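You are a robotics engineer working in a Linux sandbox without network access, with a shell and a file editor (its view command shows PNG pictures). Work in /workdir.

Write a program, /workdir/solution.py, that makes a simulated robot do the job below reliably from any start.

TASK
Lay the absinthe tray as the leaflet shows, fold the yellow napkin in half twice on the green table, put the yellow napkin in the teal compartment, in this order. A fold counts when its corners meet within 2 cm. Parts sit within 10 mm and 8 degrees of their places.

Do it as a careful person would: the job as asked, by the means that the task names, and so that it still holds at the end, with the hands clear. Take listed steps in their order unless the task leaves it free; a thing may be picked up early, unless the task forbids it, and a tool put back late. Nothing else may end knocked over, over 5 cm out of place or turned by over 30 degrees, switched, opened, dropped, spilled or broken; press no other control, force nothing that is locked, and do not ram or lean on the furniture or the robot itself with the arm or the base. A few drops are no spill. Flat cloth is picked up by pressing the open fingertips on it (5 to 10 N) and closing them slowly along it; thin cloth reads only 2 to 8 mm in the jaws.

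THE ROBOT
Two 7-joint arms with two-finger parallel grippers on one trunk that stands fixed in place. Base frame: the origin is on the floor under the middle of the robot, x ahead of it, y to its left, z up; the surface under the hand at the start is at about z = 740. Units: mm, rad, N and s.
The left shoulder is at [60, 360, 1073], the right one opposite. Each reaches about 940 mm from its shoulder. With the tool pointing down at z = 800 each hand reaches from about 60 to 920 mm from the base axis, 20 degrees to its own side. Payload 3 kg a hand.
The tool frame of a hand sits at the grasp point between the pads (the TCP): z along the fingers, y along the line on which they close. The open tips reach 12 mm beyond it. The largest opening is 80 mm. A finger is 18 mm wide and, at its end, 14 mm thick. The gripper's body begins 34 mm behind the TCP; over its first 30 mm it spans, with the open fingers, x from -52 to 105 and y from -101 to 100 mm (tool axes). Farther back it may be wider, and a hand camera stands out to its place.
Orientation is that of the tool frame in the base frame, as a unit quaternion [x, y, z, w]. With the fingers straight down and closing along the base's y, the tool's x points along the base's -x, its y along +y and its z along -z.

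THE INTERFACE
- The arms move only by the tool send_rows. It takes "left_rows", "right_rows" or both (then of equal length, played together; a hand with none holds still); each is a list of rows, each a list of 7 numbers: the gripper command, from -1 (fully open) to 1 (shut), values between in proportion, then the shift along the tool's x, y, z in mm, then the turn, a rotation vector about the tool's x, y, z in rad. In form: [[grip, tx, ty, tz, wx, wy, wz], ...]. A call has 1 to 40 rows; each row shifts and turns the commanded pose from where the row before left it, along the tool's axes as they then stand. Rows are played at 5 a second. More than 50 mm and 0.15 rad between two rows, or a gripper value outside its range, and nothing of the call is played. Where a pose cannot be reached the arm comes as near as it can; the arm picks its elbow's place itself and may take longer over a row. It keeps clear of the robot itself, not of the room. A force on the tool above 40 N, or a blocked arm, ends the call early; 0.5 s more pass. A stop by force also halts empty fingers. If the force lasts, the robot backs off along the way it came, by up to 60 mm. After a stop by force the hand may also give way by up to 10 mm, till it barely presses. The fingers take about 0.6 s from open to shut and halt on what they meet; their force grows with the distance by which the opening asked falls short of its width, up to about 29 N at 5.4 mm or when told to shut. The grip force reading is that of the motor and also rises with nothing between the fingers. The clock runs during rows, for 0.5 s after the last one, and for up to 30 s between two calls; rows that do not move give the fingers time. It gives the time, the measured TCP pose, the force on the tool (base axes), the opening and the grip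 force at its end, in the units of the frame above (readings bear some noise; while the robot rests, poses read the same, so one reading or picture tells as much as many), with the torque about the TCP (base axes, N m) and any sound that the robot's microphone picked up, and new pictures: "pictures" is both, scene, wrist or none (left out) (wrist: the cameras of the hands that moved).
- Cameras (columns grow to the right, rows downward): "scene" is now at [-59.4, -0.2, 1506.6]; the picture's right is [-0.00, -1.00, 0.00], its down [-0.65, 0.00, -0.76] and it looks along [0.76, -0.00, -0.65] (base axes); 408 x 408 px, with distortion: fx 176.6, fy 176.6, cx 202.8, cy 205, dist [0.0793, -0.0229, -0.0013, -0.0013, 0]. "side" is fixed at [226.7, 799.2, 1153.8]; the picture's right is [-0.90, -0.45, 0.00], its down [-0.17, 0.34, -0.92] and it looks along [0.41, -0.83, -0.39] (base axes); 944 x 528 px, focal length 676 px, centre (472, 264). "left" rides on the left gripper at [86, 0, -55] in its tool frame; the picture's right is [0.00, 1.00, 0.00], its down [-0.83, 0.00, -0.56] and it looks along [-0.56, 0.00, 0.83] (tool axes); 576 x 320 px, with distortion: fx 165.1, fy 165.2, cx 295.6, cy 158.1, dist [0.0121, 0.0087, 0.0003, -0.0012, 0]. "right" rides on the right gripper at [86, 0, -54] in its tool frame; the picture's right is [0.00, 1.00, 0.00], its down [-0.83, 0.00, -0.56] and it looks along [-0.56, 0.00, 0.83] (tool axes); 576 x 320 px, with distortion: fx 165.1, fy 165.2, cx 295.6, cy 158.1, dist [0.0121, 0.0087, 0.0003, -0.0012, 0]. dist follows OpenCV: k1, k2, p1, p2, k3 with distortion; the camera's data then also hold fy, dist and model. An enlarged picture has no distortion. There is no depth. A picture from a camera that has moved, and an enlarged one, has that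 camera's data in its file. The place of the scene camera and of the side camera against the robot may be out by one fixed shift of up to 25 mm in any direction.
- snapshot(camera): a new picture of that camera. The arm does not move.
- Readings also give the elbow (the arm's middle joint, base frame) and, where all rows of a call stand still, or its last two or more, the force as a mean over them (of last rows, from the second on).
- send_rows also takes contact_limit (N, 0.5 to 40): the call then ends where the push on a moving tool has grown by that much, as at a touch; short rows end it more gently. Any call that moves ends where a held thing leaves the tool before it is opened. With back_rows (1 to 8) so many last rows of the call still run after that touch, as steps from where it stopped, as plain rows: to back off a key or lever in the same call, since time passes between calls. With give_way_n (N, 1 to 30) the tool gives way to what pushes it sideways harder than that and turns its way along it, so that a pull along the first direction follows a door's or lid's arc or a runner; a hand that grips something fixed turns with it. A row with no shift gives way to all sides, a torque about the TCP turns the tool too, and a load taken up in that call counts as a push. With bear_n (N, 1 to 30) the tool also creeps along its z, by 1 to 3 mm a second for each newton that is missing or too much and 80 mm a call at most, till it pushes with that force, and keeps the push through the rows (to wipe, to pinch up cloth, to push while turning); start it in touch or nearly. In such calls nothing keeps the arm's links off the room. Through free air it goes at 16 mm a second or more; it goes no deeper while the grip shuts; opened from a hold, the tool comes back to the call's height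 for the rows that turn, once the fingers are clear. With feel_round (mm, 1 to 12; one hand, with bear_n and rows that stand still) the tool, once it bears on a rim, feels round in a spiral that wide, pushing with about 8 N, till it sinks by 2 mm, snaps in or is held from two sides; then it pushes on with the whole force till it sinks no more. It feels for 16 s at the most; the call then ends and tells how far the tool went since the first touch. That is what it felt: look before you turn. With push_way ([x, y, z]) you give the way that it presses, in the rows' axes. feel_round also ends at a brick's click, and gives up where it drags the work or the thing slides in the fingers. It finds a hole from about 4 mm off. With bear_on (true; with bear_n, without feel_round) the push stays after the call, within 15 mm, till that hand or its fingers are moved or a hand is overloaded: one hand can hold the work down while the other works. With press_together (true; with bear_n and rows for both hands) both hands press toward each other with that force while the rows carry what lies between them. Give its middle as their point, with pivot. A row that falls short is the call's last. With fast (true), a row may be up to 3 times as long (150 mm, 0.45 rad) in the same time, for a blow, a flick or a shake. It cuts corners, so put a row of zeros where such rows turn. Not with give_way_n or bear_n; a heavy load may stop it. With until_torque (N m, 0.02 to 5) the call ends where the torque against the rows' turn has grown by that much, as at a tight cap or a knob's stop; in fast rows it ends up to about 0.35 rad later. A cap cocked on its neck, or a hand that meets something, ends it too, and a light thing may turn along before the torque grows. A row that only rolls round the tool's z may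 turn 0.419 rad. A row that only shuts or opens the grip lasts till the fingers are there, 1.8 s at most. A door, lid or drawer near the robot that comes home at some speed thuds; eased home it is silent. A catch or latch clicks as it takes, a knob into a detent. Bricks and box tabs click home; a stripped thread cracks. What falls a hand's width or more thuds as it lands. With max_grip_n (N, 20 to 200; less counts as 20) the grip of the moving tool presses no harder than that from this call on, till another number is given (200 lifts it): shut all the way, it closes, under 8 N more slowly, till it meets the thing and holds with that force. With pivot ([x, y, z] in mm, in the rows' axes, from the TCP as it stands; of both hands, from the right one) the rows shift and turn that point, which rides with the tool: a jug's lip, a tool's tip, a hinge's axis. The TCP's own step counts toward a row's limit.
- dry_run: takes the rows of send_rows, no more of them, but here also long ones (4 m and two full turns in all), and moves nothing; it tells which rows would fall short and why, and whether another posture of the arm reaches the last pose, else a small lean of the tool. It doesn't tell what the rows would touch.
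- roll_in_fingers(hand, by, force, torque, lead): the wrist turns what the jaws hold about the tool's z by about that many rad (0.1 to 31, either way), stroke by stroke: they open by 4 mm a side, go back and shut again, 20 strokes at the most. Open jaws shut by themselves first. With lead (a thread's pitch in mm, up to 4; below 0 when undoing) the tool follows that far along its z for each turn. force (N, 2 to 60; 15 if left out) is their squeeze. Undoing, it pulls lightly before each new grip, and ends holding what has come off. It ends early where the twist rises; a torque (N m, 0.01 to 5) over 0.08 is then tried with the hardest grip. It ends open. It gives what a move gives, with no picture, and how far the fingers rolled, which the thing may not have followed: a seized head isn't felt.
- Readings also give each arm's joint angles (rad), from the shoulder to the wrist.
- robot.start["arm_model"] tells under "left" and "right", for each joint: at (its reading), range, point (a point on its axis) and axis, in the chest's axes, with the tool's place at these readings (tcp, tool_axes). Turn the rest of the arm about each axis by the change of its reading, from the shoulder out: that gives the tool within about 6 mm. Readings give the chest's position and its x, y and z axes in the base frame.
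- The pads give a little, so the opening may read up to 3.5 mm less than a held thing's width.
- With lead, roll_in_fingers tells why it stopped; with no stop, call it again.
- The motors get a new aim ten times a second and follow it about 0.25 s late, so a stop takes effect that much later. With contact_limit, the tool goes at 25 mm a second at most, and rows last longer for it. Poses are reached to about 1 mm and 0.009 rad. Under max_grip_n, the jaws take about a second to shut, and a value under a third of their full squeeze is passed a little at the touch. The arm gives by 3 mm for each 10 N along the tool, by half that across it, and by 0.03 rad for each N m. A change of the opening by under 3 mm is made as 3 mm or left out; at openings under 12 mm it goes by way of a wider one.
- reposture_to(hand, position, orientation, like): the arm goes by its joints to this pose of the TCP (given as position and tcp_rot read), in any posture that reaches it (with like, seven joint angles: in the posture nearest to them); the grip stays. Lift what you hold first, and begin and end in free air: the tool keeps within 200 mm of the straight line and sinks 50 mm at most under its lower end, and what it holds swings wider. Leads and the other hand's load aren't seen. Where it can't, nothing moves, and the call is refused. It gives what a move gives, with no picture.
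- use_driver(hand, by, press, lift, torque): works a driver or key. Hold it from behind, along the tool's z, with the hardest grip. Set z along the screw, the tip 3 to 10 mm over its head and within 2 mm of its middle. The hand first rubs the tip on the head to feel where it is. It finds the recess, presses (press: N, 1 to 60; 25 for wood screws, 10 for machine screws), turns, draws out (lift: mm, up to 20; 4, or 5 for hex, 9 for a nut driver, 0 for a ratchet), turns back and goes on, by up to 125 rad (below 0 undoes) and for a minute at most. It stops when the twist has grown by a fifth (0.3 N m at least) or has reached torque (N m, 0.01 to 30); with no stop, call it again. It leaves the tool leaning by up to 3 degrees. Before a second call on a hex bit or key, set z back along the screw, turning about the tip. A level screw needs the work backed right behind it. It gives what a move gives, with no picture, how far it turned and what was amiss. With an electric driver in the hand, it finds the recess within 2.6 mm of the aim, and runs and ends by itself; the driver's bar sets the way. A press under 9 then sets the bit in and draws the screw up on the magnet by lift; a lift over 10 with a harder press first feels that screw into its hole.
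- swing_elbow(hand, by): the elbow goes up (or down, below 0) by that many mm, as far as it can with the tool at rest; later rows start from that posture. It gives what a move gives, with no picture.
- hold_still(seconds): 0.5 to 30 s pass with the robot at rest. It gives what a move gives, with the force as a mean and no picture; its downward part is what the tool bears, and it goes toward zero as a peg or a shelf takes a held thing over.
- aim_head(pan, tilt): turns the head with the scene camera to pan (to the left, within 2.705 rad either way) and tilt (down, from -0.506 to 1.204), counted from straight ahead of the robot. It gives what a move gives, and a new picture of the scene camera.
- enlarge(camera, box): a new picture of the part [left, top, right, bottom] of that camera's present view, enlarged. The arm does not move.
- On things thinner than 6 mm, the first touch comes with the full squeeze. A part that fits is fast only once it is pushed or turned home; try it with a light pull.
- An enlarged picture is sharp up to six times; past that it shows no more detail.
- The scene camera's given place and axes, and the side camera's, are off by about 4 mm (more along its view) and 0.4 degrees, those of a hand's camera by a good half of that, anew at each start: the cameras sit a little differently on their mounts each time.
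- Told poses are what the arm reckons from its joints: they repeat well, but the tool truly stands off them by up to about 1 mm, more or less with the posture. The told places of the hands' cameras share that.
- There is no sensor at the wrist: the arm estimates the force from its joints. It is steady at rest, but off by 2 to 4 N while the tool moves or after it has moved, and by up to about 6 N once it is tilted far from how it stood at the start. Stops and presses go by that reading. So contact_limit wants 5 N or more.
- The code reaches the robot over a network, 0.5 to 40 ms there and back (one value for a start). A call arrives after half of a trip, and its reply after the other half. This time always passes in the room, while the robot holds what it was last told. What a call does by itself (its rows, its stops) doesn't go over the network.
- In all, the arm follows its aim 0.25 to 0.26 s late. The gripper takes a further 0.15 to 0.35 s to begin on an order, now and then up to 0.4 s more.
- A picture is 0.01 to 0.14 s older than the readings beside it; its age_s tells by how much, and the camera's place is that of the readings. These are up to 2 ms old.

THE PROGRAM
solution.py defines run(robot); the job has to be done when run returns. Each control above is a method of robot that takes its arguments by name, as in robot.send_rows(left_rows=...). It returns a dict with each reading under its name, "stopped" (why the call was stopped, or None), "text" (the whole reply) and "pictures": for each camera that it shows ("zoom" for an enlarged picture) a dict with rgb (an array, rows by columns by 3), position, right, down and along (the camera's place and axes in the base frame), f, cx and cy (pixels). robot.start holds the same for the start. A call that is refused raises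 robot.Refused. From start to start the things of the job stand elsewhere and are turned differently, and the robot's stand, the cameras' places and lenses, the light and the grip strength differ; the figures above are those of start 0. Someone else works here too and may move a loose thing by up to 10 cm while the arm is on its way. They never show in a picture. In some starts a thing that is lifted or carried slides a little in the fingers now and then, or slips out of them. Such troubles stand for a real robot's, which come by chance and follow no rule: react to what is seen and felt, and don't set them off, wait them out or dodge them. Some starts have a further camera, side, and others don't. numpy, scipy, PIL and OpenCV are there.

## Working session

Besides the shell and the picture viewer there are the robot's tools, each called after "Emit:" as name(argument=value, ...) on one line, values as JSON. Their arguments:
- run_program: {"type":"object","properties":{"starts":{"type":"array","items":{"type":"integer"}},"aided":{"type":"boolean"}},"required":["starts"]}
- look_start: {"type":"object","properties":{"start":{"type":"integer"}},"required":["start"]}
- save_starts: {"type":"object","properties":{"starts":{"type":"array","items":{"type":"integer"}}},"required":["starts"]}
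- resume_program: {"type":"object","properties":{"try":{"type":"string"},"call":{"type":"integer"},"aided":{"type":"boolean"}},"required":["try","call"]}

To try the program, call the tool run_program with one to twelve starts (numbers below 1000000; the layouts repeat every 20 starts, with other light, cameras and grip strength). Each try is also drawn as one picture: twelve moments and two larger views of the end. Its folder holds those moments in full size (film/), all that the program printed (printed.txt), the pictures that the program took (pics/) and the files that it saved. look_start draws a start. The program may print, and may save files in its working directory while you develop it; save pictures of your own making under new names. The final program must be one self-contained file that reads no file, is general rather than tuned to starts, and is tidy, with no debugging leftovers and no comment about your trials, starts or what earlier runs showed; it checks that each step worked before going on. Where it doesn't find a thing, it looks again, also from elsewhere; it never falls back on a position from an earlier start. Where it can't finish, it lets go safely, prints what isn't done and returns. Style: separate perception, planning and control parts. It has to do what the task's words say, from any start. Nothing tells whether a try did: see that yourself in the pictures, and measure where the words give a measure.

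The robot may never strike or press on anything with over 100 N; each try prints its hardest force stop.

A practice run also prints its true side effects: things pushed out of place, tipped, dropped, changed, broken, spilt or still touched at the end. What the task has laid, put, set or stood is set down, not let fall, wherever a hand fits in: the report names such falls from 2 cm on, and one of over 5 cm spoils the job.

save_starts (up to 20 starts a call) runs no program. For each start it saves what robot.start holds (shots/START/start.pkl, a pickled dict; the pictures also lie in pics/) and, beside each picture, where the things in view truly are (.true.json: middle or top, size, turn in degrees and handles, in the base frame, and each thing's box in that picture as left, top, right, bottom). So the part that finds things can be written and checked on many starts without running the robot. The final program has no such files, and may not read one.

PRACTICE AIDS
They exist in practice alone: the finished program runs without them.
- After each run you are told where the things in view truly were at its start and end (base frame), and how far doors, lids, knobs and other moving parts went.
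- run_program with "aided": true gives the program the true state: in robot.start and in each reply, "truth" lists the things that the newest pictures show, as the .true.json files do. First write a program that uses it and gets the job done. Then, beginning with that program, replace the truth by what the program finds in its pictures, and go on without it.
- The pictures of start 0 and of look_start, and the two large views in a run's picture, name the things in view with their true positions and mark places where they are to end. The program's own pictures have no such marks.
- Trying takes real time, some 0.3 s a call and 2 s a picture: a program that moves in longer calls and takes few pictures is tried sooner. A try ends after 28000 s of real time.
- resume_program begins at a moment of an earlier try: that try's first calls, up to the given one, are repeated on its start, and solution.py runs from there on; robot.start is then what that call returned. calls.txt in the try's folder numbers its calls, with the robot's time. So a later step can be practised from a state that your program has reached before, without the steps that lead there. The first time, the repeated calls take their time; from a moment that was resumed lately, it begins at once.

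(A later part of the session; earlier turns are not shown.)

```bash
cd /workdir; cat src/3_planning.py
```

```text
# ======================================================================== planning

Grip = namedtuple('Grip', 'opening release narrowest widest jaw_step sag')
Transfer = namedtuple('Transfer', 'cost name hand grasp release spin spot')

# Openings before and after the hold and within it, mm of closing per row, room to slide down.
GRIPS = {
    'carafe': Grip(60, 56, 20, 34, 6, 14),
    'saucer': Grip(30, 20, 1.5, 12, 30, 0),  # shut slowly, the jaws would halt on its slope
    'glass': Grip(80, 80, 60, 76, 6, 6),
    'spoon': Grip(30, 24, 5, 15, 6, 0),
    'cube': Grip(36, 26, 11, 21, 6, 0),
}
IMPOSSIBLE = 1000.0

HAND_BODY = np.concatenate([
    lattice((-28, 0, 28), np.linspace(-102, 102, 13), (-34,)),
    lattice((-30, 30), np.linspace(-102, 102, 9), (-70, -115)),
    lattice((0,), (-102, 106), (-70, -120)),
    lattice((74, 109), (-14, 14), (-48, -80)),
    lattice((55,), (0,), (-75,)),
    lattice((-37, 37), (-88,), (-150,)),
    ring(46, -145, 8), ring(50, -180, 8)])
WRIST_RADIUS = 70
UPPER_ARM, FOREARM = 326.6, 392.8


def finger_points(opening):
    half = opening / 2
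    side = np.concatenate([lattice((-9, 9), np.linspace(half, half + 14, 5), (12,)),
                           lattice((-9, 9), (half + 15,), (-6,)),
                           lattice((-10, 10), (half + 26,), (-28,))])
    return np.concatenate([side, side * [1, -1, 1]])


def outline_points(name):
    """Points round the foot of a part's prisms, in its own frame."""
    return np.concatenate([
        (lattice((-length, 0, length), (-width, width), (0,))[:, None]
         + ring(rounding, 0, 12) + [x, y, 0]).reshape(-1, 3).round(1)
        for x, y, length, width, rounding, _ in SOLIDS[name]])


def load_points(name, held):
    """The same points in the frame of a tool that has the given pose in the part's frame."""
    return (outline_points(name) - UP * GRIPS[name].sag - held[:3]) @ tool_axes(held)


def carried(pose, held):
    """The frame of an upright part, from the tool's pose in the base frame and in the part's."""
    yaw = pose[3] - held[3]
    return np.append(pose[:3] - placed((0, 0, 0, yaw), held[:3]), yaw)


def wrist_centres(hand, poses):
    along = tool_axes(poses)[..., 2]
    hub = poses[..., :3] - 207 * along
    inward = shoulder(hand) - hub
    inward -= along * np.sum(inward * along, axis=-1, keepdims=True)
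    return hub + 88 * inward / np.linalg.norm(inward, axis=-1, keepdims=True)


def penalty(room, least, ample):
    """Nothing with ample room, growing as the room shrinks, prohibitive below the least."""
    return 4 * (np.maximum(0, ample - room) / (ample - least)) ** 2 + IMPOSSIBLE * (room < least)


def strain(hand, poses):
    """The cost of poses near the limits of the arm, taken with its elbow up."""
    arm = wrist_centres(hand, poses) - shoulder(hand)
    stretch = np.linalg.norm(arm, axis=-1)
    twist = np.abs(wrist_twist(hand, poses))
    cosine = (FOREARM ** 2 + stretch ** 2 - UPPER_ARM ** 2) / (2 * FOREARM * stretch)
    forearm_dip = np.arccos(np.minimum(cosine, 1)) - np.arcsin(arm[..., 2] / stretch) + 12 * DEG
    along = tool_axes(poses)[..., 2]
    outward = np.sum(along[..., :2] * arm[..., :2], axis=-1) / np.hypot(arm[..., 0], arm[..., 1])
    bend = np.arctan2(-along[..., 2], outward) - forearm_dip
    return (penalty(719 - stretch, 4, 30) + penalty(stretch, 218, 280) + penalty(bend, -0.45, 0.05)
            + penalty(164 * DEG - twist, 8 * DEG, 40 * DEG) + 0.1 * twist)


def within_reach(hand, pose):
    """The pose, leaned toward the shoulder or away from it no more than the arm needs."""
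    away = bearing(pose[:3] - shoulder(hand)) - pose[3]
    inward = 1 if distance(pose, shoulder(hand)) > 450 else -1
    for lean in np.arange(0, 36, 4) * DEG * inward:
        leaned = wound(hand, pose + lean * np.array([0, 0, 0, 0, math.cos(away), -math.sin(away)]))
        if 230 < np.linalg.norm(wrist_centres(hand, leaned) - shoulder(hand)) < 705:
            break
    return leaned


def pinch_pose(point, depth, yaw=0.0, pitch=0.0, roll=0.0):
    """The pose whose pads hold the point so far beyond the TCP."""
    pose = pose_at(point, yaw, pitch, roll)
    return shifted(pose, -depth * tool_axes(pose)[:, 2])


def grasps(name, on_rest, to_table):
    """The ways to hold a part: pose to take it, pose to let it go (in its frame), and cost."""
    if name == 'saucer':
        # Held by its sloping wall it hangs askew, so the hand leans out to level it.
        for side, pitch, roll in itertools.product((1, -1), (0, -12, 12), (36, 29, 22)):
            take = pinch_pose((0, 48 * side, 10), 12, 0, pitch * DEG, 22 * DEG * side)
            sin, cos, askew = math.sin(roll * DEG), math.cos(roll * DEG), (51 - roll) * DEG
            height = 52.9 * cos - 28.2 * sin + 37 * math.sin(askew) + 9 * math.cos(askew)
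            leave = pose_at((take[0], 54 * side, height), 0, pitch * DEG, roll * DEG * side)
            yield take, leave, abs(pitch) / 4 + (36 - roll) / 4
        return
    point, depth, tip_gap = {'carafe': ((0, 0, 92), 0, 0), 'glass': ((0, 0, 118), 0, 0),
                             'spoon': ((-40, 0, 2), 7.5, 1), 'cube': ((0, 0, 10), 5, 3)}[name]
    for yaw in (math.pi, 0) if name == 'spoon' else (0,):
        for pitch in np.array([0, 10, -10, 20, -20, 28, -28]) * DEG:
            deep = pinch_pose(point, depth, yaw, pitch)
            lowest = tip_gap + 12 * math.cos(pitch) + 9 * abs(math.sin(pitch))
            shallow = shifted(deep, UP * max(0, lowest - deep[2]))
            take, leave = deep if on_rest else shallow, shallow if to_table or not on_rest else deep
            yield take, leave, (pitch / (14 * DEG)) ** 2 + 2 * (name == 'spoon' and yaw == 0)


def spins(count):
    return np.arange(count) * 2 * math.pi / count


def spun(frame, spin):
    return np.asarray(frame) + [0, 0, 0, spin]


class Linkage:
    """The joints of one arm, which follows a path with the least motion of them."""

    TWISTING = np.array([0, 0, 1, 0, 0.6, 0, 0])
    CAUTION = np.array([2.5, 1, 2.5, 0.2, 2.5, 1, 1])

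    def __init__(self, hand, start):
        model, chest = start['arm_model'][hand], np.array(start['chest position'])
        self.hand, self.rest = hand, np.array(model['at'])
        self.points, self.tcp = model['point'] + chest, model['tcp'] + chest
        self.axes = np.array([unit(axis) for axis in model['axis']])
        self.tool, (self.low, self.high) = np.array(model['tool_axes']).T, np.array(model['range']).T

    def forward(self, angles):
        """The tool's place and axes, and the Jacobian (in metres)."""
        turn, shift, points, axes = np.eye(3), np.zeros(3), [], []
        joints = Rotation.from_rotvec(self.axes * (angles - self.rest)[:, None]).as_matrix()
        for point, axis, joint in zip(self.points, self.axes, joints):
            points.append(turn @ point + shift)
            axes.append(turn @ axis)
            shift, turn = shift + turn @ (point - joint @ point), turn @ joint
        tcp = turn @ self.tcp + shift
        return tcp, turn @ self.tool, np.hstack([np.cross(axes, tcp - points) / 1000, axes]).T

    def stepped(self, angles, place, axes):
        """The angles one step nearer to a pose, and the way they can change under a still tool."""
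        here, turned, jacobian = self.forward(angles)
        error = np.append((place - here) / 1000, cv2.Rodrigues(axes @ turned.T)[0])
        left, gains, right = np.linalg.svd(jacobian)
        step = error @ left * gains / (gains ** 2 + 1e-4) @ right[:6]
        return angles + step / max(1, np.abs(step).max() / 0.3), right[6]

    def unwinding(self, angles, place, axes):
        """The postures on the way to the least twisted one for a pose."""
        postures = []
        for _ in range(120):
            before, (angles, free) = angles, self.stepped(angles, place, axes)
            push = np.exp(4 * (angles - self.high)) - np.exp(4 * (self.low - angles))
            angles = angles - free * np.clip(0.4 * free @ (angles * self.TWISTING + 2 * push),
                                             -0.06, 0.06)
            postures.append(angles)
            if np.abs(angles - before).max() < 0.006:
                break
        return postures

    def natural(self, pose):
        way, side = bearing(pose[:3] - shoulder(self.hand)), SIDE[self.hand]
        guess = np.array([-side * way, 0.3, 0, 2.0, 0, 0.8, side * (pose[3] - way)])
        return self.unwinding(guess, pose[:3], tool_axes(pose))[-1]

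    def rehearsal(self, angles, path):
        """The cost of coming near the ends of the joints along a path."""
        path = np.array(path)
        path, leeway = divided(path, step_counts(path, 30, 0.1)), math.inf
        for pose, axes in zip(path, tool_axes(path)):
            for _ in range(2):
                angles, _ = self.stepped(angles, pose[:3], axes)
            room = np.minimum(angles - self.low, self.high - angles) / self.CAUTION
            leeway = min(leeway, room.min())
        return penalty(max(leeway, 0.04), 0.04, 0.3) + 40 * (leeway < 0.04)


class Planner:
    """Chooses grasps and routes among the things of the scene, a dict of frames by name."""

    def __init__(self, scene, linkages):
        self.scene, self.linkages = scene, linkages
        self.failures = []  # part, hand and yaw of each grasp that has led to trouble

    def places(self, name):
        """Where a part belongs, counted from the tray and from the part that bears it."""
        scene = self.scene
        places = placed(scene['tray'], [(*PLACES[name], 0)] * 2)
        if SUPPORT[name] != 'tray':
            seat = placed(scene[SUPPORT[name]], (BLADE_MIDDLE * (name == 'cube'), 0, 0))
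            places[1, :2] += (seat - placed(scene['tray'], PLACES['saucer']))[:2]
        return places

    def goal(self, name):
        return self.places(name).mean(axis=0)

    def misfit(self, name):
        """How far a part is from its place, as a share of what the task allows."""
        errors = self.scene[name] - self.places(name)
        turn = wrap(errors[0, 3], 2 * math.pi / SYMMETRY[name]) * (SYMMETRY[name] < 24)
        return max(np.linalg.norm(errors[:, :3], axis=1).max() / 10, abs(turn) / (8 * DEG))

    def doubt(self, name, hand, yaw):
        """The cost of a grasp like those that have failed."""
        return sum(3 for failure in self.failures
                   if failure[:2] == (name, hand) and abs(wrap(failure[2] - yaw)) < 30 * DEG)

    def prisms(self, points, skip):
        """For each prism near the points: their distances beside it and over its top."""
        low, high = points[..., :2].reshape(-1, 2).min(0), points[..., :2].reshape(-1, 2).max(0)
        for name, frame in self.scene.items():
            outside = np.linalg.norm(np.clip(frame[:2], low, high) - frame[:2])
            if name in skip or (outside > 400 and name != 'table'):
                continue
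            local = seen_from(frame, points)
            for x, y, length, width, rounding, top in SOLIDS[name]:
                dx, dy = np.abs(local[..., 0] - x) - length, np.abs(local[..., 1] - y) - width
                beside = (np.hypot(np.maximum(dx, 0), np.maximum(dy, 0))
                          + np.minimum(np.maximum(dx, dy), 0) - rounding)
                yield beside, local[..., 2] - top

    def gaps(self, points, skip=()):
        """For each prism near the points: their distances from it."""
        for beside, over in self.prisms(points, skip):
            yield (np.hypot(np.maximum(beside, 0), np.maximum(over, 0))
                   + np.minimum(np.maximum(beside, over), 0))

    @staticmethod
    def hand_points(hand, poses, tool_points):
        """The wrist, then the given points of the tool, at each of the poses."""
        points = poses[:, None, :3] + np.einsum('kij,nj->kni', tool_axes(poses), tool_points)
        return np.concatenate([wrist_centres(hand, poses)[:, None], points], axis=1)

    def crowding(self, hand, poses, opening, skip=()):
        """The cost of poses that bring the hand close to things."""
        points = self.hand_points(hand, poses, np.concatenate([HAND_BODY, finger_points(opening)]))
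        cost, body = np.zeros(len(poses)), len(HAND_BODY) + 1
        for gap in self.gaps(points, skip):
            gap[:, 0] -= WRIST_RADIUS
            cost += penalty(gap[:, :body].min(axis=1), 3, 28)
            cost += penalty(gap[:, body:].min(axis=1), -1, 7)
        return cost

    def best_spins(self, hand, frame, local, turns, opening, skip):
        """Costs and turns about a thing's axis for a pose in its frame: a few good, unlike ones."""
        poses = wound(hand, [placed(spun(frame, turn), local) for turn in turns])
        cost = np.maximum(strain(hand, poses), strain(hand, shifted(poses, UP * 60)))
        if cost.min() < IMPOSSIBLE:
            cost += self.crowding(hand, poses, opening, skip)
        chosen = []
        while cost.min() < IMPOSSIBLE and len(chosen) < 3:
            chosen.append((cost.min(), turns[cost.argmin()]))
            cost[np.abs(wrap(turns - chosen[-1][1])) < 40 * DEG] = IMPOSSIBLE
        return chosen

    def viewpoint(self, hand, point, yaw, height):
        """A pose from which the hand's camera looks at a point, if it can from straight above."""
        changes = lattice(spins(4), np.array([0, 17, 34]) * DEG, np.array([0, -15, 15]) * DEG)
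        poses = np.array([pose_at(point, *change + (yaw, -19 * DEG, 0)) for change in changes])
        sight = (86 - height * math.sin(19 * DEG), 0, height * math.cos(19 * DEG) - 55)
        poses = wound(hand, shifted(poses, -tool_axes(poses) @ sight))
        cost = strain(hand, poses) + self.crowding(hand, poses, 80)
        return poses[np.argmin(cost + 2 * (changes[:, 0] > 0) + 6 * np.abs(changes[:, 1:]).sum(1))]

    def release_pose(self, move, held):
        target = self.goal(move.name) if move.spot is None else move.spot
        return wound(move.hand, placed(spun(target, move.spin), held))

    def carrying_cost(self, move):
        linkage = self.linkages[move.hand]
        start = shifted(wound(move.hand, placed(self.scene[move.name], move.grasp)), UP * 50)
        end = self.release_pose(move, move.release)
        path = self.route(move.hand, start, shifted(end, UP * 35), linkage.natural(start), 30,
                          load_points(move.name, move.release), (move.name,))
        return linkage.rehearsal(linkage.natural(start), [*path, end, shifted(end, UP * 90)])

    def transfer(self, name, spot=None, bound=IMPOSSIBLE):
        """The best way for one hand to bring a part to its goal, or to a spot on the table."""
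        frame, grip, turns = self.scene[name], GRIPS[name], spins(SYMMETRY[name])
        target = self.goal(name) if spot is None else spot
        on_rest = name == 'spoon' and frame[2] > TABLE + 10
        ways, options, best = grasps(name, on_rest, spot is not None), [], None
        for hand, (take, leave, cost) in itertools.product(HANDS, ways):
            takes = self.best_spins(hand, frame, take, turns, grip.opening,
                                    (name, 'rest') if on_rest else (name,))
            leaves = takes and self.best_spins(hand, target, leave, turns, grip.release, (name,))
            for (taking, turn), (leaving, spin) in itertools.product(takes, leaves):
                grasp = placed((0, 0, 0, turn), take)
                total = cost + taking + leaving + self.doubt(name, hand, frame[3] + grasp[3])
                options.append(Transfer(total, name, hand, grasp, leave, spin, spot))
        for option in sorted(options, key=lambda option: option.cost)[:12]:
            if option.cost < bound - 0.5:
                option = option._replace(cost=option.cost + self.carrying_cost(option))
                if option.cost < bound:
                    best, bound = option, option.cost
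        return best

    def free_spots(self, name, napkin):
        """Clear spots that both arms reach, the most promising first."""
        front, frame, goal = self.scene['table'][0], self.scene[name], self.goal(name)
        size = np.linalg.norm(outline_points(name), axis=1).max()
        spots = lattice(np.arange(front + size + 35, 760, 30), np.arange(-300, 301, 30), (TABLE,))
        cost = sum(np.linalg.norm(spots[:, :2] - end[:2], axis=1) for end in (frame, goal)) / 150
        for hand in HANDS:
            cost += penalty(830 - np.linalg.norm(spots[:, :2] - shoulder(hand)[:2], axis=1), 0, 90)
        for beside, over in self.prisms(spots, (name, 'table')):
            cost += penalty(beside - size, 8, 40 if over[0] > -30 else 110)
        inside = np.array([cv2.pointPolygonTest(napkin[:, :2].astype('f4'), tuple(spot[:2]), True)
                           for spot in spots])
        cost += 1.5 * (inside > 0) + 4 * (np.abs(inside) < size + 12)
        spots[:, 2] += inside > 0
        return [spots[i] for i in np.argsort(cost)[:4] if cost[i] < IMPOSSIBLE]

    def next_transfer(self, name, napkin):
        """Straight to the goal if one hand does that with ease, else to where the other takes over."""
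        best = self.transfer(name)
        if best and best.cost < 12:
            return best
        bound = best.cost - 6 if best else IMPOSSIBLE
        turns = spins(8) if name == 'spoon' else [self.scene['tray'][3]]
        for point, turn in itertools.product(self.free_spots(name, napkin), turns):
            spot = np.array([*point, turn])
            first = self.transfer(name, spot, bound)
            second = first and Planner({**self.scene, name: spot}, self.linkages).transfer(
                name, bound=bound - first.cost)
            if second:
                best, bound = first, first.cost + second.cost
        if best is None:
            raise Trouble(f'no way to bring the {name} to its place')
        return best

    def route(self, hand, start, goal, angles, opening, load=(), skip=()):
        """Poses from start to goal that keep the hand and its load (tool points) off all things.

        The load stays low, and over the bare table where it can.
        """
        tool = np.concatenate([HAND_BODY, finger_points(opening), np.reshape(load, (-1, 3))])
        middle, best = (start + goal) / 2, (math.inf, None)
        detours = [np.zeros(3), *ring(90, 0, 6), *ring(190, 0, 8)]
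        for detour, share in itertools.product(detours, (0.5, 0.1, 0.9)):
            via = shifted(middle, detour)
            via[3:] = start[3:] + share * (goal[3:] - start[3:])
            corners = np.array([start, via, goal])
            path = np.vstack([start, divided(corners, step_counts(corners, 30, 0.14))])
            rise, exposed = np.zeros(len(path)), np.zeros(len(path), bool)
            for beside, over in self.prisms(self.hand_points(hand, path, tool), skip):
                beside[:, 0] -= WRIST_RADIUS
                over[:, 0] -= WRIST_RADIUS
                rise = np.maximum(rise, np.where(beside < 24, 16 - over, 0).max(axis=1))
            if len(load):
                for beside, _ in self.prisms(self.hand_points(hand, path, load), (*skip, 'table')):
                    exposed |= beside[:, 1:].min(axis=1) < 12
            height = path[:, 2] + ndimage.maximum_filter1d(rise, 3)
            path[:, 2] = np.minimum(np.maximum.accumulate(height),
                                    np.maximum.accumulate(height[::-1])[::-1])
            climb = path[:, 2].max() - max(start[2], goal[2])
            effort = strain(hand, path).max() - strain(hand, np.array([start, goal])).max()
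            effort = max(0, effort) + 0.7 * max(0, exposed.sum() - 4)
            cost = len(path) * 0.3 + climb / (12 if len(load) else 40) + effort
            if cost < best[0]:
                path = np.vstack([path, goal])
                winding = self.linkages[hand].rehearsal(angles, [start, *path])
                best = min(best, (cost + winding, path), key=lambda option: option[0])
                if climb < 15 and effort + winding < 1:
                    break
        return best[1]
```

```bash
cd /workdir; cat src/3b_cloth_planning.py src/4_control.py
```

```text
LEANS = [27, 22, 19, 16]
TUNE = dict(overhang=25, inset=9, aim=8, gap=10.5, stretch=1.5)


def pair_paths(frames, holds):
    """Both hands ride as one body: the paths of poses in its frame along a list of frames."""
    paths = {}
    for hand, hold in holds.items():
        path = np.array([placed(frame, hold) for frame in frames])
        path[:, 3] += wound(hand, path[0])[3] - path[0, 3]
        paths[hand] = list(path)
    return paths


class ClothPlanner:
    """Where the hands go for each fold, and for taking the folded napkin to the tray.

    For the first fold the crease is pinched at both ends and lifted till both halves hang. They
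    are laid down so that one end of the strip overhangs the table's front edge. There both
    layers can be taken by their faces and folded over. The napkin is then turned and pushed
    till its four corners overhang, and is carried by them, so that they cannot part.
    """

    FIRST_WAY = -90 * DEG
    FIRST_LAYING = [(-180, 0, 172, 0), (-180, 0, 150, 0), (-120, 0, 97, 0), (0, 0, 6, 0)]
    RAISING = [(-240, 75, 0), (-160, 92, 0), (-90, 75, -6)]  # fingertips' x, z and lean
    LOWERING = [(-20, 40, -10), (0, 9.5, -10)]
    PIVOT = (-156, -42)  # about which it turns, in the frame of its closed corner
    TRAY_LAYING = [(-185, 230, 0), (-185, 190, 0), (-140, 150, 0.3), (-50, 65, 0.7), (0, 24, 1),
                   (5, 84, 1)]  # x, z and share of the lean; the last one leaves the napkin
    HANGING = np.array([(x * width, y, z) for z, width in ((60, 70), (100, 108), (150, 60), (205, 0))
                        for x in (-1, 0, 1) for y in (-20, 20)], float)

    def __init__(self, planner):
        self.planner, self.scene = planner, planner.scene

    def hand_cost(self, paths, opening):
        cost = 0
        for hand, path in paths.items():
            path = np.array([path[0], *path])
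            path = divided(path, step_counts(path, 30, 1))
            cost += (strain(hand, path) + self.planner.crowding(hand, path, opening, ('table',))).max()
        return cost

    def cloth_cost(self, points, skip=('table',)):
        return sum(8 * (max(0, 35 - gap.min()) / 35) ** 2 for gap in self.planner.gaps(points, skip))

    @staticmethod
    def side_pinches(corners):
        """The frame of the first crease, and the hands on its ends."""
        near_left, near_right, far_right, far_left = corners
        way = bearing(far_left - near_left + far_right - near_right)
        frame = np.array([*corners.mean(axis=0)[:2], TABLE + 13, way])
        holds = {}
        for hand, middle in zip(HANDS, ((near_left + far_left) / 2, (near_right + far_right) / 2)):
            x, y, _ = seen_from(frame, middle)
            holds[hand] = pose_at((x, y - 20 * SIDE[hand], 0), -SIDE[hand] * math.pi / 2)
        return frame, holds

    def room_making(self, corners):
        """How far to the left the flat napkin has to slide for both hands to fit over its sides."""
        frame, holds = self.side_pinches(corners)
        slides = np.arange(-150, 151, 30)
        costs = [self.hand_cost(pair_paths([placed(frame, (0, slide, 0, 0))], holds), 60)
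                 + self.cloth_cost(corners + [0, slide, 2]) * (slide != 0)
                 + 2 * (slide != 0) + abs(slide) / 100 for slide in slides]
        if min(costs) >= IMPOSSIBLE:
            raise Unfinished('there is no room to take the napkin')
        return slides[np.argmin(costs)]

    def first_laying(self, holds, postures):
        """The frames along which the first fold is laid, where all that follows has most room."""
        front, options = self.scene['table'][0], []
        for y in range(-200, 141, 20):
            end = np.array([front + NAPKIN_SIDE / 2 + 1 - TUNE['overhang'], y, TABLE + 13, self.FIRST_WAY])
            cloth = placed(end, lattice(range(-200, 26, 25), range(-155, 156, 31), (-8,)))
            options.append((self.cloth_cost(cloth) + self.later_cost(y + 57) + abs(y + 70) / 100, end))
        bound, best = IMPOSSIBLE, None
        for cost, end in sorted(options, key=lambda option: option[0]):
            if cost < bound:
                frames = placed(end, self.FIRST_LAYING)
                paths = pair_paths(frames, holds)
                cost += self.hand_cost(paths, 30) + sum(
                    self.planner.linkages[hand].rehearsal(angles, [pose, *paths[hand]])
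                    for hand, (pose, angles) in postures.items())
                if cost < bound:
                    bound, best = cost, frames
        if best is None:
            raise Unfinished('there is no room to fold the napkin')
        return best

    def later_cost(self, y):
        """The cost of folding a strip that lies at this y once more, and of turning it."""
        end = np.array([self.scene['table'][0] + 278, y + 72, TABLE, 0])
        return (self.hand_cost(self.folding(end, 6, 128, [(-300, 60, 5)]), 80)
                + self.drawing(end)[0])

    def drawing(self, end):
        """The cost, and the frame to which the strip's far end is best drawn before the fold."""
        options = []
        for pull in range(0, 121, 30):
            drawn = placed(end, (-pull, 0, 0, 0))
            folding = self.folding(drawn, 6, 128, self.RAISING + self.LOWERING)
            turning = self.turning(drawn[:3], placed(drawn, (-150, -150, 0)))
            napkin = turning[-1][:3] + ring(106, -8, 12) - (91, 0, 0)
            options.append((self.hand_cost(folding, 70) + self.hand_cost({'left': turning[::3]}, 44)
                            + self.cloth_cost(napkin) + pull / 40, drawn))
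        return min(options, key=lambda option: option[0])

    @staticmethod
    def folding(end, inset, spacing, waypoints):
        """Both hands' paths with the near end of the strip, given in the frame of its far end."""
        return {hand: list(wound(hand, placed(end, [
            pinch_pose((x, -inset - spacing * (hand == 'right'), z), 12,
                       -side * math.pi / 2, 0, -side * lean * DEG) for x, z, lean in waypoints])))
                for hand, side in SIDE.items()}

    @staticmethod
    def astride(loose, closed, depth):
        """The pose in which the fingers stand on either side of the closed corner."""
        back = unit(closed - loose)
        return wound('left', pose_at((*(closed - depth * back)[:2], TABLE + 14.7), bearing(back)))

    def turning(self, loose, closed):
        """The arc on which they push it round till the loose corners point to the robot."""
        angle = bearing(closed - loose)
        pivot = np.append(placed((*closed, angle), (self.PIVOT[0], self.PIVOT[1] * -np.sign(angle), 0)), 0)
        hold = seen_from(pivot, self.astride(loose, closed, 15))
        return [placed(spun(pivot, turn), hold) for turn in np.linspace(0, -angle, 31)]

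    @staticmethod
    def pushing(pose, loose, aim):
        """The next stride of that push: like a barrow, the napkin is steered from behind."""
        angle = bearing(pose[:3] - loose)
        stride = -min(40, loose[0] - aim) * heading(np.clip(2.5 * angle + 0.12, -0.5, 0.5))
        return wound('left', pose_at(pose[:3] + stride, angle)), loose + stride

    def edge_clamp(self, hand, tip, lean):
        """Paths that bring one finger under the corners that overhang the table, and shut on them."""
        front, side, wide = self.scene['table'][0], SIDE[hand], 80
        overhang, deep = front - tip[0], min(28, wide * math.sin(lean) - 9)
        out = max(8, overhang + 2 - deep * math.tan(lean))

        def lower_tip(before, z, opening):
            pose = pinch_pose((front - before, tip[1], TABLE + z), 12,
                              -side * math.pi / 2, 0, -side * lean)
            return np.append(shifted(pose, side * tool_axes(pose)[:, 1] * max(opening, 4) / 2), opening)

        under = lower_tip(max(out, overhang + 10), -deep, wide)
        above = shifted(under, (30, 0, 160))
        above[5] /= 2
        closing = [lower_tip(out, -deep, wide), lower_tip(max(6, out - 8), -0.35 * deep, wide),
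                   lower_tip(8, 1, wide - 10), lower_tip(6, 6, 16), lower_tip(6, 6, 0)]
        return [above, shifted(under, UP * 50), under], closing

    @staticmethod
    def peeling(clamp, height):
        """From the clamp up and over the table, till the napkin hangs."""
        return [shifted([*clamp[:5], clamp[5] * lean], by) for by, lean in (
            ((3, 0, 30), 1), ((40, 0, 110), 0.55), ((110, 0, 200), 0.15), ((150, 0, height), 0))]

    def tray_laying(self, skew):
        """The right hand's path along the best diagonal of the compartment.

        The layers lie smoothest if they leave the fingers bent as they came into them: with the
        same face up, and with the hand leaning as it did at the table's edge.
        """
        tray, linkage = self.scene['tray'], self.planner.linkages['right']
        bound, best = IMPOSSIBLE, None
        for face, lean, turn, diagonal in itertools.product(
                (1, -1), (16, 9, 0), (0, 9, -9), (45, 135, 225, 315)):
            cost = (16 - lean) / 8 + abs(turn) + 90 * (face < 0)
            if cost >= bound:
                continue
            way = tray[3] + (diagonal + turn) * DEG
            end = np.array([*placed(tray, COMPARTMENT) + 52 * heading(way) + UP * 14, way])
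            yaw, roll = -face * (math.pi / 2 + skew), face * lean * DEG
            aside = 32 * skew * face  # taken askew, the napkin hangs to one side
            wanted = placed(end, [(x, aside, z, yaw, 0, share * roll)
                                  for x, z, share in self.TRAY_LAYING])
            path = np.array([within_reach('right', pose) for pose in wanted])
            path[:, 3] = np.unwrap(path[:, 3])
            cloth = self.planner.hand_points('right', path[:2] * [1, 1, 1, 1, 0, 0], self.HANGING)
            lying = placed(end, lattice((-52,), (-106, 106), (20, 60)))
            cost += (self.hand_cost({'right': path}, 60) + 5 * np.abs(path - wanted)[:, 4:].max()
                     + 3 * self.cloth_cost(np.vstack([*cloth[:, 1:], lying]), ('table', 'tray')))
            if cost < bound:
                cost += linkage.rehearsal(linkage.natural(path[0]), path)
                if cost < bound:
                    bound, best = cost, list(path)
        if best is None:
            raise Trouble('no way to lay the napkin in the compartment')
        return best

# ======================================================================== control

class Arms:
    """Turns paths into rows. A path is a list of poses, each with or without a jaw opening."""

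    def __init__(self, robot):
        self.robot = robot
        self.reading = robot.start
        self.asked = {hand: self.opening(hand) for hand in HANDS}
        self.linkages = {hand: Linkage(hand, robot.start) for hand in HANDS}

    def pose(self, hand):
        turn = Rotation.from_quat(self.reading[hand + '_tcp_rot']) * Rotation.from_euler('y', math.pi)
        angles = turn.as_euler('ZYX') * [1, -1, -1]
        return wound(hand, [*self.reading[hand + '_position'], *angles])

    def opening(self, hand):
        return self.reading[hand + '_opening']

    def squeeze(self, hand):
        return self.reading[hand + '_finger_force']

    def holds(self, hand):
        return self.asked[hand] < 1 and self.opening(hand) > 0.5

    def angles(self, hand):
        return np.array(self.reading[hand + '_joint angles'])

    def play(self, paths, step=45, turn=0.14, jaw_step=80, rest=0, **options):
        """Plays the paths of one or both hands in step; returns why they were stopped, or None."""
        lines = {}
        for hand, path in paths.items():
            line = [np.append(self.pose(hand), self.asked[hand])]
            for pose in path:
                line.append(np.append(pose, line[-1][6])[:7])
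            lines[hand] = np.array(line)
        counts = np.max([np.maximum(step_counts(line, step, turn),
                                    np.ceil(np.abs(np.diff(line[:, 6])) / jaw_step).astype(int))
                         for line in lines.values()], axis=0)
        rows = {hand: self.rows(np.vstack([line[0], divided(line, counts), *[line[-1]] * rest]))
                for hand, line in lines.items()}
        for first in range(0, counts.sum() + rest, 40):
            chunk = {hand + '_rows': rows[hand][first:first + 40] for hand in rows}
            self.reading = self.robot.send_rows(**chunk, **options)
            for hand in rows:
                self.asked[hand] = 40 * (1 - chunk[hand + '_rows'][-1][0])
            if self.reading['stopped']:
                return self.reading['stopped']
        return None

    @staticmethod
    def rows(line):
        axes = tool_axes(line)
        shifts = np.einsum('kji,kj->ki', axes[:-1], np.diff(line[:, :3], axis=0))
        turns = Rotation.from_matrix(np.einsum('kji,kjl->kil', axes[:-1], axes[1:])).as_rotvec()
        return np.column_stack([np.clip(1 - line[1:, 6] / 40, -1, 1), shifts, turns]).tolist()

    def move(self, paths, slack=5, **options):
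        """As play, for moves that have to arrive."""
        stopped = self.play(paths, **options)
        if stopped:
            self.wait(paths, 5)  # fingers that have lost their hold shut meanwhile
            raise Trouble(stopped)
        for hand, path in paths.items():
            if np.linalg.norm(self.pose(hand)[:3] - path[-1][:3]) > slack:
                raise Trouble(f'the {hand} hand fell short')

    def nudge(self, shifts, **options):
        return self.play({hand: [shifted(self.pose(hand), by)] for hand, by in shifts.items()},
                         **options)

    def jaws(self, hands, opening, jaw_step=80, rest=2, **options):
        """Opens or shuts the fingers in place; a first touch may end a call, so it is repeated."""
        for _ in range(3):
            if not self.play({hand: [np.append(self.pose(hand), opening)] for hand in hands},
                             jaw_step=jaw_step, rest=rest, **options):
                break

    def wait(self, hands, rows, **options):
        self.nudge({hand: np.zeros(3) for hand in hands}, rest=rows - 1, **options)

    def press(self, hand, force, touch):
        """Presses down with a force, which the arm's give of about 2 N per mm tells best."""
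        start = self.pose(hand)[2]
        depth = start - touch + 0.8
        self.nudge({hand: -UP * depth}, step=3, rest=2)
        given = depth - (start - self.pose(hand)[2])
        self.nudge({hand: -UP * (force / 2 - given)}, rest=2)

    def reposture(self, hand, pose, like):
        try:
            self.reading = self.robot.reposture_to(
                hand=hand, position=pose[:3].tolist(), like=like.tolist(),
                orientation=Rotation.from_matrix(tool_axes(pose)).as_quat().tolist())
        except self.robot.Refused:
            return False
        return True

    def unwind(self, hand, stride=0.3):
        """Long moves wind an arm toward the ends of its joints; this takes the twist out."""
        pose, reached, linkage = self.pose(hand), self.angles(hand), self.linkages[hand]
        for posture in linkage.unwinding(reached, *linkage.forward(reached)[:2]):
            if np.abs(posture - reached).max() > stride:
                reached = posture
                if not self.reposture(hand, pose, posture):
                    break

    def can_follow(self, hand, path):
        line = np.array([np.append(self.pose(hand), 80), *path])
        reply = self.robot.dry_run(**{hand + '_rows': self.rows(line)})
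        return 'fall short' not in reply['text']
```

```bash
cd /workdir; cat src/5_task.py src/6_cloth.py
```

```text
# ======================================================================== the job

def parking(hand):
    return pose_at((340, 680 * SIDE[hand], 1080))


class Worker:
    """What all steps share: the arms, the eyes and what is known of the scene."""

    def __init__(self, robot):
        self.arms = Arms(robot)
        self.eyes = Eyes(robot, self.arms)
        self.scene, self.laid = self.eyes.scene, []
        self.planner = Planner(self.scene, self.arms.linkages)

    def travel(self, hand, pose, opening=None, load=(), skip=(), **options):
        """Takes a hand to a pose by a clear route; the jaws change only once it is there."""
        self.arms.unwind(hand)
        start = self.arms.pose(hand)
        path = list(self.planner.route(hand, start, wound(hand, pose), self.arms.angles(hand),
                                       self.arms.opening(hand), load, skip))
        if opening is not None:
            path.append(np.append(path[-1], opening))
        self.arms.move({hand: path}, slack=12, turn=0.145, rest=1, **options)
        self.arms.unwind(hand)

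    def rise(self, hand, height):
        """Lifts a hand straight out from among the things."""
        pose = self.arms.pose(hand)
        if pose[2] < height - 10:
            top = within_reach(hand, shifted(pose, UP * (height - pose[2])))
            self.arms.play({hand: [shifted(pose, UP * min(30, height - pose[2])), top]}, step=25)

    def park(self, hand):
        """Takes an empty hand aside, by its joints if the arm cannot follow the route."""
        pose = parking(hand)
        if np.linalg.norm(self.arms.pose(hand)[:3] - pose[:3]) > 20:
            try:
                self.travel(hand, pose)
            except Trouble:
                self.rise(hand, 1100)
                self.arms.reposture(hand, pose, self.arms.linkages[hand].natural(pose))

    def look_from_above(self, hand, point, yaw, height):
        self.park(OTHER[hand])
        self.travel(hand, self.planner.viewpoint(hand, point, yaw, height), 80)

    def survey(self, offsets=(0, -30, 30)):
        """Looks over the table from above all things on it, and from elsewhere if one is missed."""
        arms = self.arms
        arms.play({hand: [np.append(shifted(arms.pose(hand), UP * (1060 - arms.pose(hand)[2])), 80)]
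                   for hand in HANDS})
        for offset in offsets:
            for x in (400, 560, 720):
                arms.play({hand: [pose_at((x + offset, y + offset, 1060), 0, -19 * DEG)]
                           for hand, y in zip(HANDS, (270, -290))}, rest=1)
                self.eyes.glance(near=x == 400)
            missed = self.eyes.take_stock(self.laid)
            if not missed:
                return
        raise Unfinished('not found: ' + ', '.join(missed))

    def persist(self, step, tries):
        """Repeats a step until it reports that it is done, looking anew after each trouble."""
        troubles = []
        for attempt in range(tries):
            try:
                if step():
                    return
            except Trouble as trouble:
                troubles.append(str(trouble))
                if troubles.count(str(trouble)) > 5:
                    raise Unfinished(trouble) from trouble
                print(f'Looking again: {trouble}')
                self.let_go_safely()
                for hand in HANDS:
                    self.park(hand)
                self.survey(np.roll((-30, 30, 0), attempt))
        raise Unfinished(f'given up after {tries} tries')

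    def let_go_safely(self):
        """Lowers what the fingers still hold until it rests, opens them and lifts the hands."""
        arms = self.arms
        holding = [hand for hand in HANDS if arms.holds(hand)]
        if holding:
            arms.play({hand: [shifted(arms.pose(hand), UP * (TABLE + 22 - arms.pose(hand)[2]))]
                       for hand in holding}, step=5, contact_limit=5)
        for hand in holding:
            arms.jaws([hand], min(80, arms.opening(hand) + 24), jaw_step=6)
        for hand in HANDS:
            self.rise(hand, 940)


class TrayLayer:
    """Puts the parts on the tray."""

    def __init__(self, worker):
        self.worker, self.arms, self.eyes = worker, worker.arms, worker.eyes
        self.scene, self.planner, self.laid = worker.scene, worker.planner, worker.laid
        self.measured_tray, self.missed, self.corrected = None, set(), []

    def measure_tray(self):
        """Takes a close look at the rings, unless the tray is still where that last showed it."""
        if self.laid[1:] or np.array_equal(self.scene['tray'], self.measured_tray):
            return
        rings = placed(self.scene['tray'], (-15, *LARGE_RING[1:]))
        self.worker.look_from_above('right', rings, 0, 230)
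        view = self.eyes.look('right', rings, 300)
        if not self.eyes.confirm('tray', [view], self.scene['tray'], 10, 0.05, lenient=True):
            raise Trouble('the tray is not where it was')
        self.measured_tray = self.scene['tray']

    def lay_next(self):
        """One transfer of the next part toward its place; True once all parts are laid."""
        name = PARTS[len(self.laid)]
        self.measure_tray()
        if self.in_place(name):
            hand = 'right'
            self.worker.look_from_above(hand, self.scene[name][:3] + UP * HEIGHT[name], 0, 190)
        else:
            self.corrected += [name] * int(self.planner.misfit(name) < 1.5)
            move = self.planner.next_transfer(name, self.eyes.napkin)
            hand = move.hand
            if not self.carry_out(move) or move.spot is not None:
                return False
        if self.inspect(name, hand):
            self.laid.append(name)
        return len(self.laid) == len(PARTS)

    def in_place(self, name):
        """The margin kept to the task's limits shrinks with each attempt to correct a part."""
        return self.planner.misfit(name) < min(0.85, 0.65 + 0.1 * self.corrected.count(name))

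    def carry_out(self, move):
        yaw = self.grasp_pose(move)[3]
        self.worker.park(OTHER[move.hand])
        try:
            if not self.approach(move):
                return False
            if not self.in_place(move.name):
                self.pick(move)
                self.put(move)
        except Trouble:
            self.planner.failures.append((move.name, move.hand, yaw))
            raise
        return True

    def grasp_pose(self, move):
        return wound(move.hand, placed(self.scene[move.name], move.grasp))

    def approach(self, move):
        """Comes down over the part, looking on the way; False if it has to be planned anew."""
        name, hand, grip = move.name, move.hand, GRIPS[move.name]
        over_top = HEIGHT[name] + 14 - move.grasp[2]
        planned = self.scene[name]
        on_glass = planned[2] > TABLE + 100  # whose rim misleads a look from afar
        for height in (110, 25, 25, 25):
            before = self.scene[name]
            hover = shifted(self.grasp_pose(move), UP * (over_top + height))
            if height > 50:
                self.worker.travel(hand, within_reach(hand, hover), grip.opening)
                if on_glass:
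                    continue
            else:
                self.arms.move({hand: [hover]}, step=30, rest=1)
            view = self.eyes.look_at(hand, name, 200 if height > 50 else 150)
            reach = 8 if on_glass else 35
            if not self.eyes.confirm(name, [view], before, reach, lenient=name in self.missed):
                self.missed.add(name)
                raise Trouble(f'the {name} is not where it was')
            now = self.scene[name]
            if distance(planned, now) > 12 or abs(wrap(now[3] - planned[3])) > 10 * DEG:
                break
            if height < 50 and distance(before, now) < 3.5:
                return True
        return False

    def pick(self, move):
        name, hand, arms = move.name, move.hand, self.arms
        grasp, grip = self.grasp_pose(move), GRIPS[name]
        arms.move({hand: [shifted(grasp, UP * (HEIGHT[name] + 22 - move.grasp[2]))]}, step=10)
        arms.play({hand: [grasp]}, step=5, contact_limit=6)
        if arms.pose(hand)[2] > grasp[2] + 4:
            arms.play({hand: [grasp]}, step=3, contact_limit=6)
        if arms.pose(hand)[2] > grasp[2] + (14 if name == 'saucer' else 4):  # it may lie tilted
            raise Trouble(f'the fingers met something over the {name}')
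        arms.jaws([hand], 0, jaw_step=grip.jaw_step, rest=3)
        if arms.squeeze(hand) < 14:
            arms.jaws([hand], grip.release)
            arms.jaws([hand], 0, rest=3)
        self.check_hold(move)

    def check_hold(self, move):
        grip = GRIPS[move.name]
        if not grip.narrowest <= self.arms.opening(move.hand) <= grip.widest:
            raise Trouble(f'the {move.name} is not in the fingers')

    def put(self, move):
        """Carries the part to where it is to go, or back if that cannot be done."""
        name, hand, held = move.name, move.hand, move.release
        try:
            lift = UP * (70 if name == 'saucer' else 32)
            self.arms.move({hand: [shifted(self.arms.pose(hand), lift)]}, step=10)
            self.bring_over(move, self.planner.release_pose(move, move.release))
            if move.spot is None and self.eyes.has_moved(hand, SUPPORT[name]):
                if SUPPORT[name] in self.laid:
                    self.laid.pop()
                raise Trouble(f'the {SUPPORT[name]} has moved')
            if name == 'spoon':
                slide = self.eyes.slide(hand, name, carried(self.arms.pose(hand), held))
                held = shifted(held, (-slide, 0, 0))
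            release = self.planner.release_pose(move, held)
            self.arms.move({hand: [shifted(release, UP * (22 + GRIPS[name].sag / 2))]}, step=10)
            self.check_hold(move)
        except Trouble:
            if self.arms.holds(hand):
                back = wound(hand, placed(spun(self.scene[name], move.grasp[3] - move.release[3]),
                                          move.release))
                self.bring_over(move, back)
                self.set_down(move, back)
            raise
        self.set_down(move, release)
        self.scene[name] = spun(self.planner.goal(name) if move.spot is None else move.spot,
                                move.spin)

    def bring_over(self, move, pose):
        self.check_hold(move)
        self.worker.travel(move.hand, shifted(pose, UP * 35), skip=(move.name,), step=30,
                           load=load_points(move.name, move.release))
        self.check_hold(move)

    def set_down(self, move, pose):
        """Lowers the part until it rests, lets it go and leaves it."""
        name, hand, arms = move.name, move.hand, self.arms
        arms.play({hand: [pose]}, step=3, contact_limit=5)
        if arms.pose(hand)[2] > pose[2] + 2:
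            arms.play({hand: [pose]}, step=2, contact_limit=5)
        arms.jaws([hand], GRIPS[name].release, jaw_step=4)
        away = shifted(pose, -tool_axes(pose)[:, 2] * 22 if name == 'saucer' else UP * 22)
        arms.play({hand: [away]}, step=5)
        hover = shifted(away, UP * (HEIGHT[name] + 60 - move.release[2]))
        arms.play({hand: [np.append(within_reach(hand, hover), max(60, GRIPS[name].release))]},
                  step=25, rest=1)

    def inspect(self, name, hand):
        """Whether the part is in its place, looking from further sides where that is in doubt."""
        eyes, expected, yaw, views = self.eyes, self.scene[name], self.arms.pose(hand)[3], []
        for turn in (0, 60, -60):
            if views:
                top = expected[:3] + UP * HEIGHT[name]
                self.worker.look_from_above(hand, top, yaw + turn * DEG, 190)
            views.append(eyes.look_at(hand, name, 130 if name == 'cube' else 200))
            found = eyes.confirm(name, views, expected, 4 if name == 'cube' and not turn else 14)
            if found and self.in_place(name):
                return True
        if not found:
            raise Trouble(f'the {name} is not where it was put')
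        return False

class NapkinFolder:
    """Folds the napkin twice and takes it to the tray."""

    def __init__(self, worker):
        self.worker, self.arms, self.eyes = worker, worker.arms, worker.eyes
        self.scene, self.planner = worker.scene, ClothPlanner(worker.planner)
        self.loose_way = 45 * DEG  # in which the corners of the folded napkin point

    def look_at_napkin(self, hand, yaw, height):
        self.worker.look_from_above(hand, self.eyes.napkin.mean(axis=0), yaw, height)

    def holds(self, way):
        """The frame midway between the hands, and their poses in it."""
        poses = {hand: self.arms.pose(hand) for hand in HANDS}
        frame = np.array([*(poses['left'] + poses['right'])[:3] / 2, way])
        return frame, {hand: seen_from(frame, pose) for hand, pose in poses.items()}

    def postures(self):
        return {hand: (self.arms.pose(hand), self.arms.angles(hand)) for hand in HANDS}

    def carry(self, frames, holds, **options):
        self.arms.move(pair_paths(frames, holds), slack=12, **options)

    def let_go(self, opening):
        self.arms.jaws(HANDS, opening, jaw_step=15, rest=0 if opening < 40 else 2)
        self.arms.nudge({hand: UP * 60 for hand in HANDS})
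        self.arms.nudge({hand: UP * 120 for hand in HANDS})

    def check_pinches(self, least):
        """Lets the cloth down again unless each hand has enough of it."""
        if any(self.arms.opening(hand) < thickness for hand, thickness in least.items()):
            self.arms.nudge({hand: UP * (TABLE + 18 - self.arms.pose(hand)[2]) for hand in HANDS},
                            step=10)
            self.let_go(30)
            return False
        return True

    def slide_flat(self, corners, slide):
        """Draws the flat napkin sideways under the open fingertips."""
        arms, hand = self.arms, 'left' if slide > 0 else 'right'
        frame, holds = self.planner.side_pinches(corners)
        pose = wound(hand, placed(frame, holds[hand]))
        self.worker.park(OTHER[hand])
        self.worker.travel(hand, shifted(pose, UP * 50), 80)
        arms.move({hand: [shifted(pose, UP * 6)]}, step=25, rest=2)
        arms.press(hand, 5, TABLE + 13.5)
        arms.nudge({hand: slide * heading(frame[3] + math.pi / 2)}, step=8, bear_n=5)
        arms.nudge({hand: UP * 80}, step=20)
        self.eyes.napkin = corners + [0, slide, 0]

    def fold_first(self):
        arms = self.arms
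        edge = np.array([self.scene['table'][0], self.eyes.napkin[:, 1].mean(), TABLE])
        self.worker.look_from_above('left', edge + (30, 0, 0), 0, 240)
        self.eyes.measure_edge('left', edge)
        self.look_at_napkin('left', 0, 380)
        self.eyes.lying('left', 0)
        corners = self.eyes.napkin
        slide = self.planner.room_making(corners)
        if slide:
            self.slide_flat(corners, slide)
            return False
        frame, holds = self.planner.side_pinches(corners)
        for hand, path in pair_paths([shifted(frame, UP * 190)], holds).items():
            self.worker.travel(hand, path[0], 60)
        frame, holds = self.planner.side_pinches(self.eyes.napkin_sides())
        laying = self.planner.first_laying(holds, self.postures())
        self.carry([shifted(frame, UP * 50), shifted(frame, UP * 4)], holds, step=30)
        arms.wait(HANDS, 6, bear_n=7)
        arms.jaws(HANDS, 0, jaw_step=4, rest=0, bear_n=7)
        arms.wait(HANDS, 3)
        frame, holds = self.holds(frame[3])
        arms.nudge({hand: UP * 30 for hand in HANDS}, step=15)
        if not self.check_pinches({'left': 0.5, 'right': 0.5}):
            return False
        hanging = shifted(frame, UP * 172)
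        self.carry([hanging], holds, step=15)
        self.carry([(hanging + laying[0]) / 2, laying[0]], holds, step=20, turn=0.08, rest=3)
        self.carry(laying[1:], holds, step=48)
        self.let_go(30)
        self.eyes.napkin = placed(laying[-1], lattice((-130, 20), (-150, 150), (-18,)))
        return True

    def clamp(self, tips, thinnest):
        """Takes what overhangs the table's edge, each hand at its tip; False if it is missed."""
        arms = self.arms
        for lean in np.array(LEANS) * DEG:
            clamps = {hand: self.planner.edge_clamp(hand, tip, lean) for hand, tip in tips.items()}
            if all(arms.can_follow(hand, shifted(approach + closing, (-5, 0, 0)))
                   for hand, (approach, closing) in clamps.items()):
                break
        else:
            raise Trouble('the napkin cannot be reached at the edge of the table')
        approach, closing = ({hand: clamp[part] for hand, clamp in clamps.items()} for part in (0, 1))
        arms.move(approach, step=25)
        arms.play(closing, step=4, jaw_step=6)
        arms.play({hand: path[-1:] for hand, path in closing.items()}, step=4, jaw_step=6, rest=4)
        if all(arms.opening(hand) > thinnest for hand in tips):
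            return True
        arms.play({hand: closing[hand][::-1] + approach[hand][::-1] for hand in tips},
                  step=10, jaw_step=10)
        return False

    def fold_second(self):
        arms, eyes, planner = self.arms, self.eyes, self.planner
        self.look_at_napkin('left', 0, 330)
        eyes.lying('left', 1)
        tips = {}
        for (hand, side), corner in zip(SIDE.items(), eyes.napkin):
            lookout = pose_at(corner + (60, 16 * side, 170), -side * math.pi / 2)
            self.worker.travel(hand, lookout, 80)
            tips[hand] = eyes.corner(hand, corner, side * 135 * DEG) - (0, side * TUNE['inset'], 0)
        flap = self.scene['table'][0] - tips['left'][0] + 7
        if not self.clamp(tips, 1.0):
            return False
        spacing = distance(*tips.values()) + 2 * TUNE['stretch']
        near_left, near_right, far_right, far_left = eyes.napkin
        end = np.array([*far_left[:2], TABLE, bearing(far_left + far_right - near_left - near_right)])
        inset = -seen_from(end, tips['left'])[1] - TUNE['stretch']
        arms.nudge({hand: UP * 15 for hand in HANDS})
        arms.move(planner.folding(end, inset, spacing, planner.RAISING[:1]), step=14, slack=10)
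        end = planner.drawing(end)[1]
        arms.move(planner.folding(end, inset, spacing, planner.RAISING), step=14, rest=1, slack=10)
        end = placed(eyes.strip_end(end), (TUNE['aim'] - flap, 0, 0, 0))
        arms.move(planner.folding(end, TUNE['gap'], spacing, planner.LOWERING), step=10, rest=1, slack=10)
        self.let_go(72)
        eyes.napkin = placed(end, lattice((flap, flap - 150), (0, -150), (3,)))
        return True

    def come_astride(self, loose, closed):
        """Sets the left hand's fingers down behind the closed corner."""
        pose = self.planner.astride(loose, closed, -8)
        self.worker.travel('left', shifted(pose, UP * 50), 44)
        self.arms.move({'left': [shifted(pose, UP * 8)]}, step=25)
        self.arms.move({'left': [pose]}, step=4)

    def leave_corner(self):
        """Lifts the left hand off the napkin, which lies as far round as that has got."""
        frame = self.arms.pose('left')[:4]
        self.eyes.napkin, self.loose_way = placed(frame, [(-85, 0, -11)]), frame[3] + math.pi
        away = placed(frame, (15, 0, 3, 0, 0, 0))
        self.arms.move({'left': [away, shifted(away, UP * 100)]}, step=20)

    def turn_round(self, loose, closed):
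        path = self.planner.turning(loose, closed)
        self.come_astride(loose, closed)
        self.arms.move({'left': path[:1]}, step=4)
        self.arms.play({'left': path[1:]}, step=10)
        self.leave_corner()

    def push_to_edge(self, loose, closed):
        """Slides the folded napkin, by its closed corner, till the loose corners overhang."""
        aim = self.scene['table'][0] - 35
        if loose[0] < aim + 6:
            return loose
        self.come_astride(loose, closed)
        offset = loose - self.eyes.nearest_tip(loose)
        pose = self.planner.astride(loose, closed, 27)
        for _ in range(12):
            pose, loose = self.planner.pushing(pose, loose, aim)
            self.arms.move({'left': [pose]}, step=8)
            seen = self.eyes.nearest_tip(loose) + offset
            if distance(seen, loose) < 45:
                loose = seen
            if loose[0] < aim + 3:
                break
        self.leave_corner()
        return loose

    def take_corners(self, loose):
        """Takes all four loose corners at the table's edge; returns the path to lay them, if so."""
        lookout = pose_at((self.scene['table'][0] + 25, loose[1], TABLE + 150), math.pi / 2)
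        self.worker.park('left')
        self.worker.travel('right', lookout, 80)
        loose, closed = self.eyes.folded_napkin('right', math.pi)
        path = self.planner.tray_laying(bearing(closed - loose))
        tip = self.eyes.corner('right', np.array([*loose[:2], TABLE + 1]), math.pi)
        taken = tip[0] < self.scene['table'][0] - 25 and self.clamp({'right': tip}, 2.5)
        return path if taken else None

    def lay_in_tray(self, path):
        arms = self.arms
        arms.move({'right': path[1:-1]}, step=15, slack=10)
        arms.play({'right': [np.append(path[-2], 60)]}, rest=4)
        arms.play({'right': path[-1:]}, step=10)

    def stow(self):
        arms = self.arms
        self.look_at_napkin('left', 0, 300)
        loose, closed = self.eyes.folded_napkin('left', self.loose_way)
        if abs(bearing(closed - loose)) > 20 * DEG:
            self.turn_round(loose, closed)
            return False
        path = self.take_corners(self.push_to_edge(loose, closed))
        if not path:
            return False
        arms.move({'right': self.planner.peeling(arms.pose('right'), 250)}, step=15, rest=2, slack=15)
        self.worker.travel('right', path[0], load=self.planner.HANGING, step=25)
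        arms.wait(['right'], 3)
        if not arms.holds('right'):
            raise Trouble('the napkin has slipped from the fingers')
        self.lay_in_tray(path)
        self.worker.look_from_above('right', placed(self.scene['tray'], COMPARTMENT), 0, 320)
        if not self.eyes.napkin_in_tray('right'):
            raise Unfinished('the napkin is not seen lying within the compartment')
        return True


def run(robot):
    worker = Worker(robot)
    layer, folder = TrayLayer(worker), NapkinFolder(worker)
    steps = [('laying the tray', layer.lay_next, 40),
             ('the first fold', folder.fold_first, 6),
             ('the second fold', folder.fold_second, 4),
             ('putting the napkin in the teal compartment', folder.stow, 6)]
    try:
        worker.survey()
        while steps:
            worker.persist(*steps[0][1:])
            steps.pop(0)
    except (Unfinished, robot.Refused) as reason:
        print(f"Not done: {', '.join(step[0] for step in steps)} ({reason})")
    worker.let_go_safely()
```

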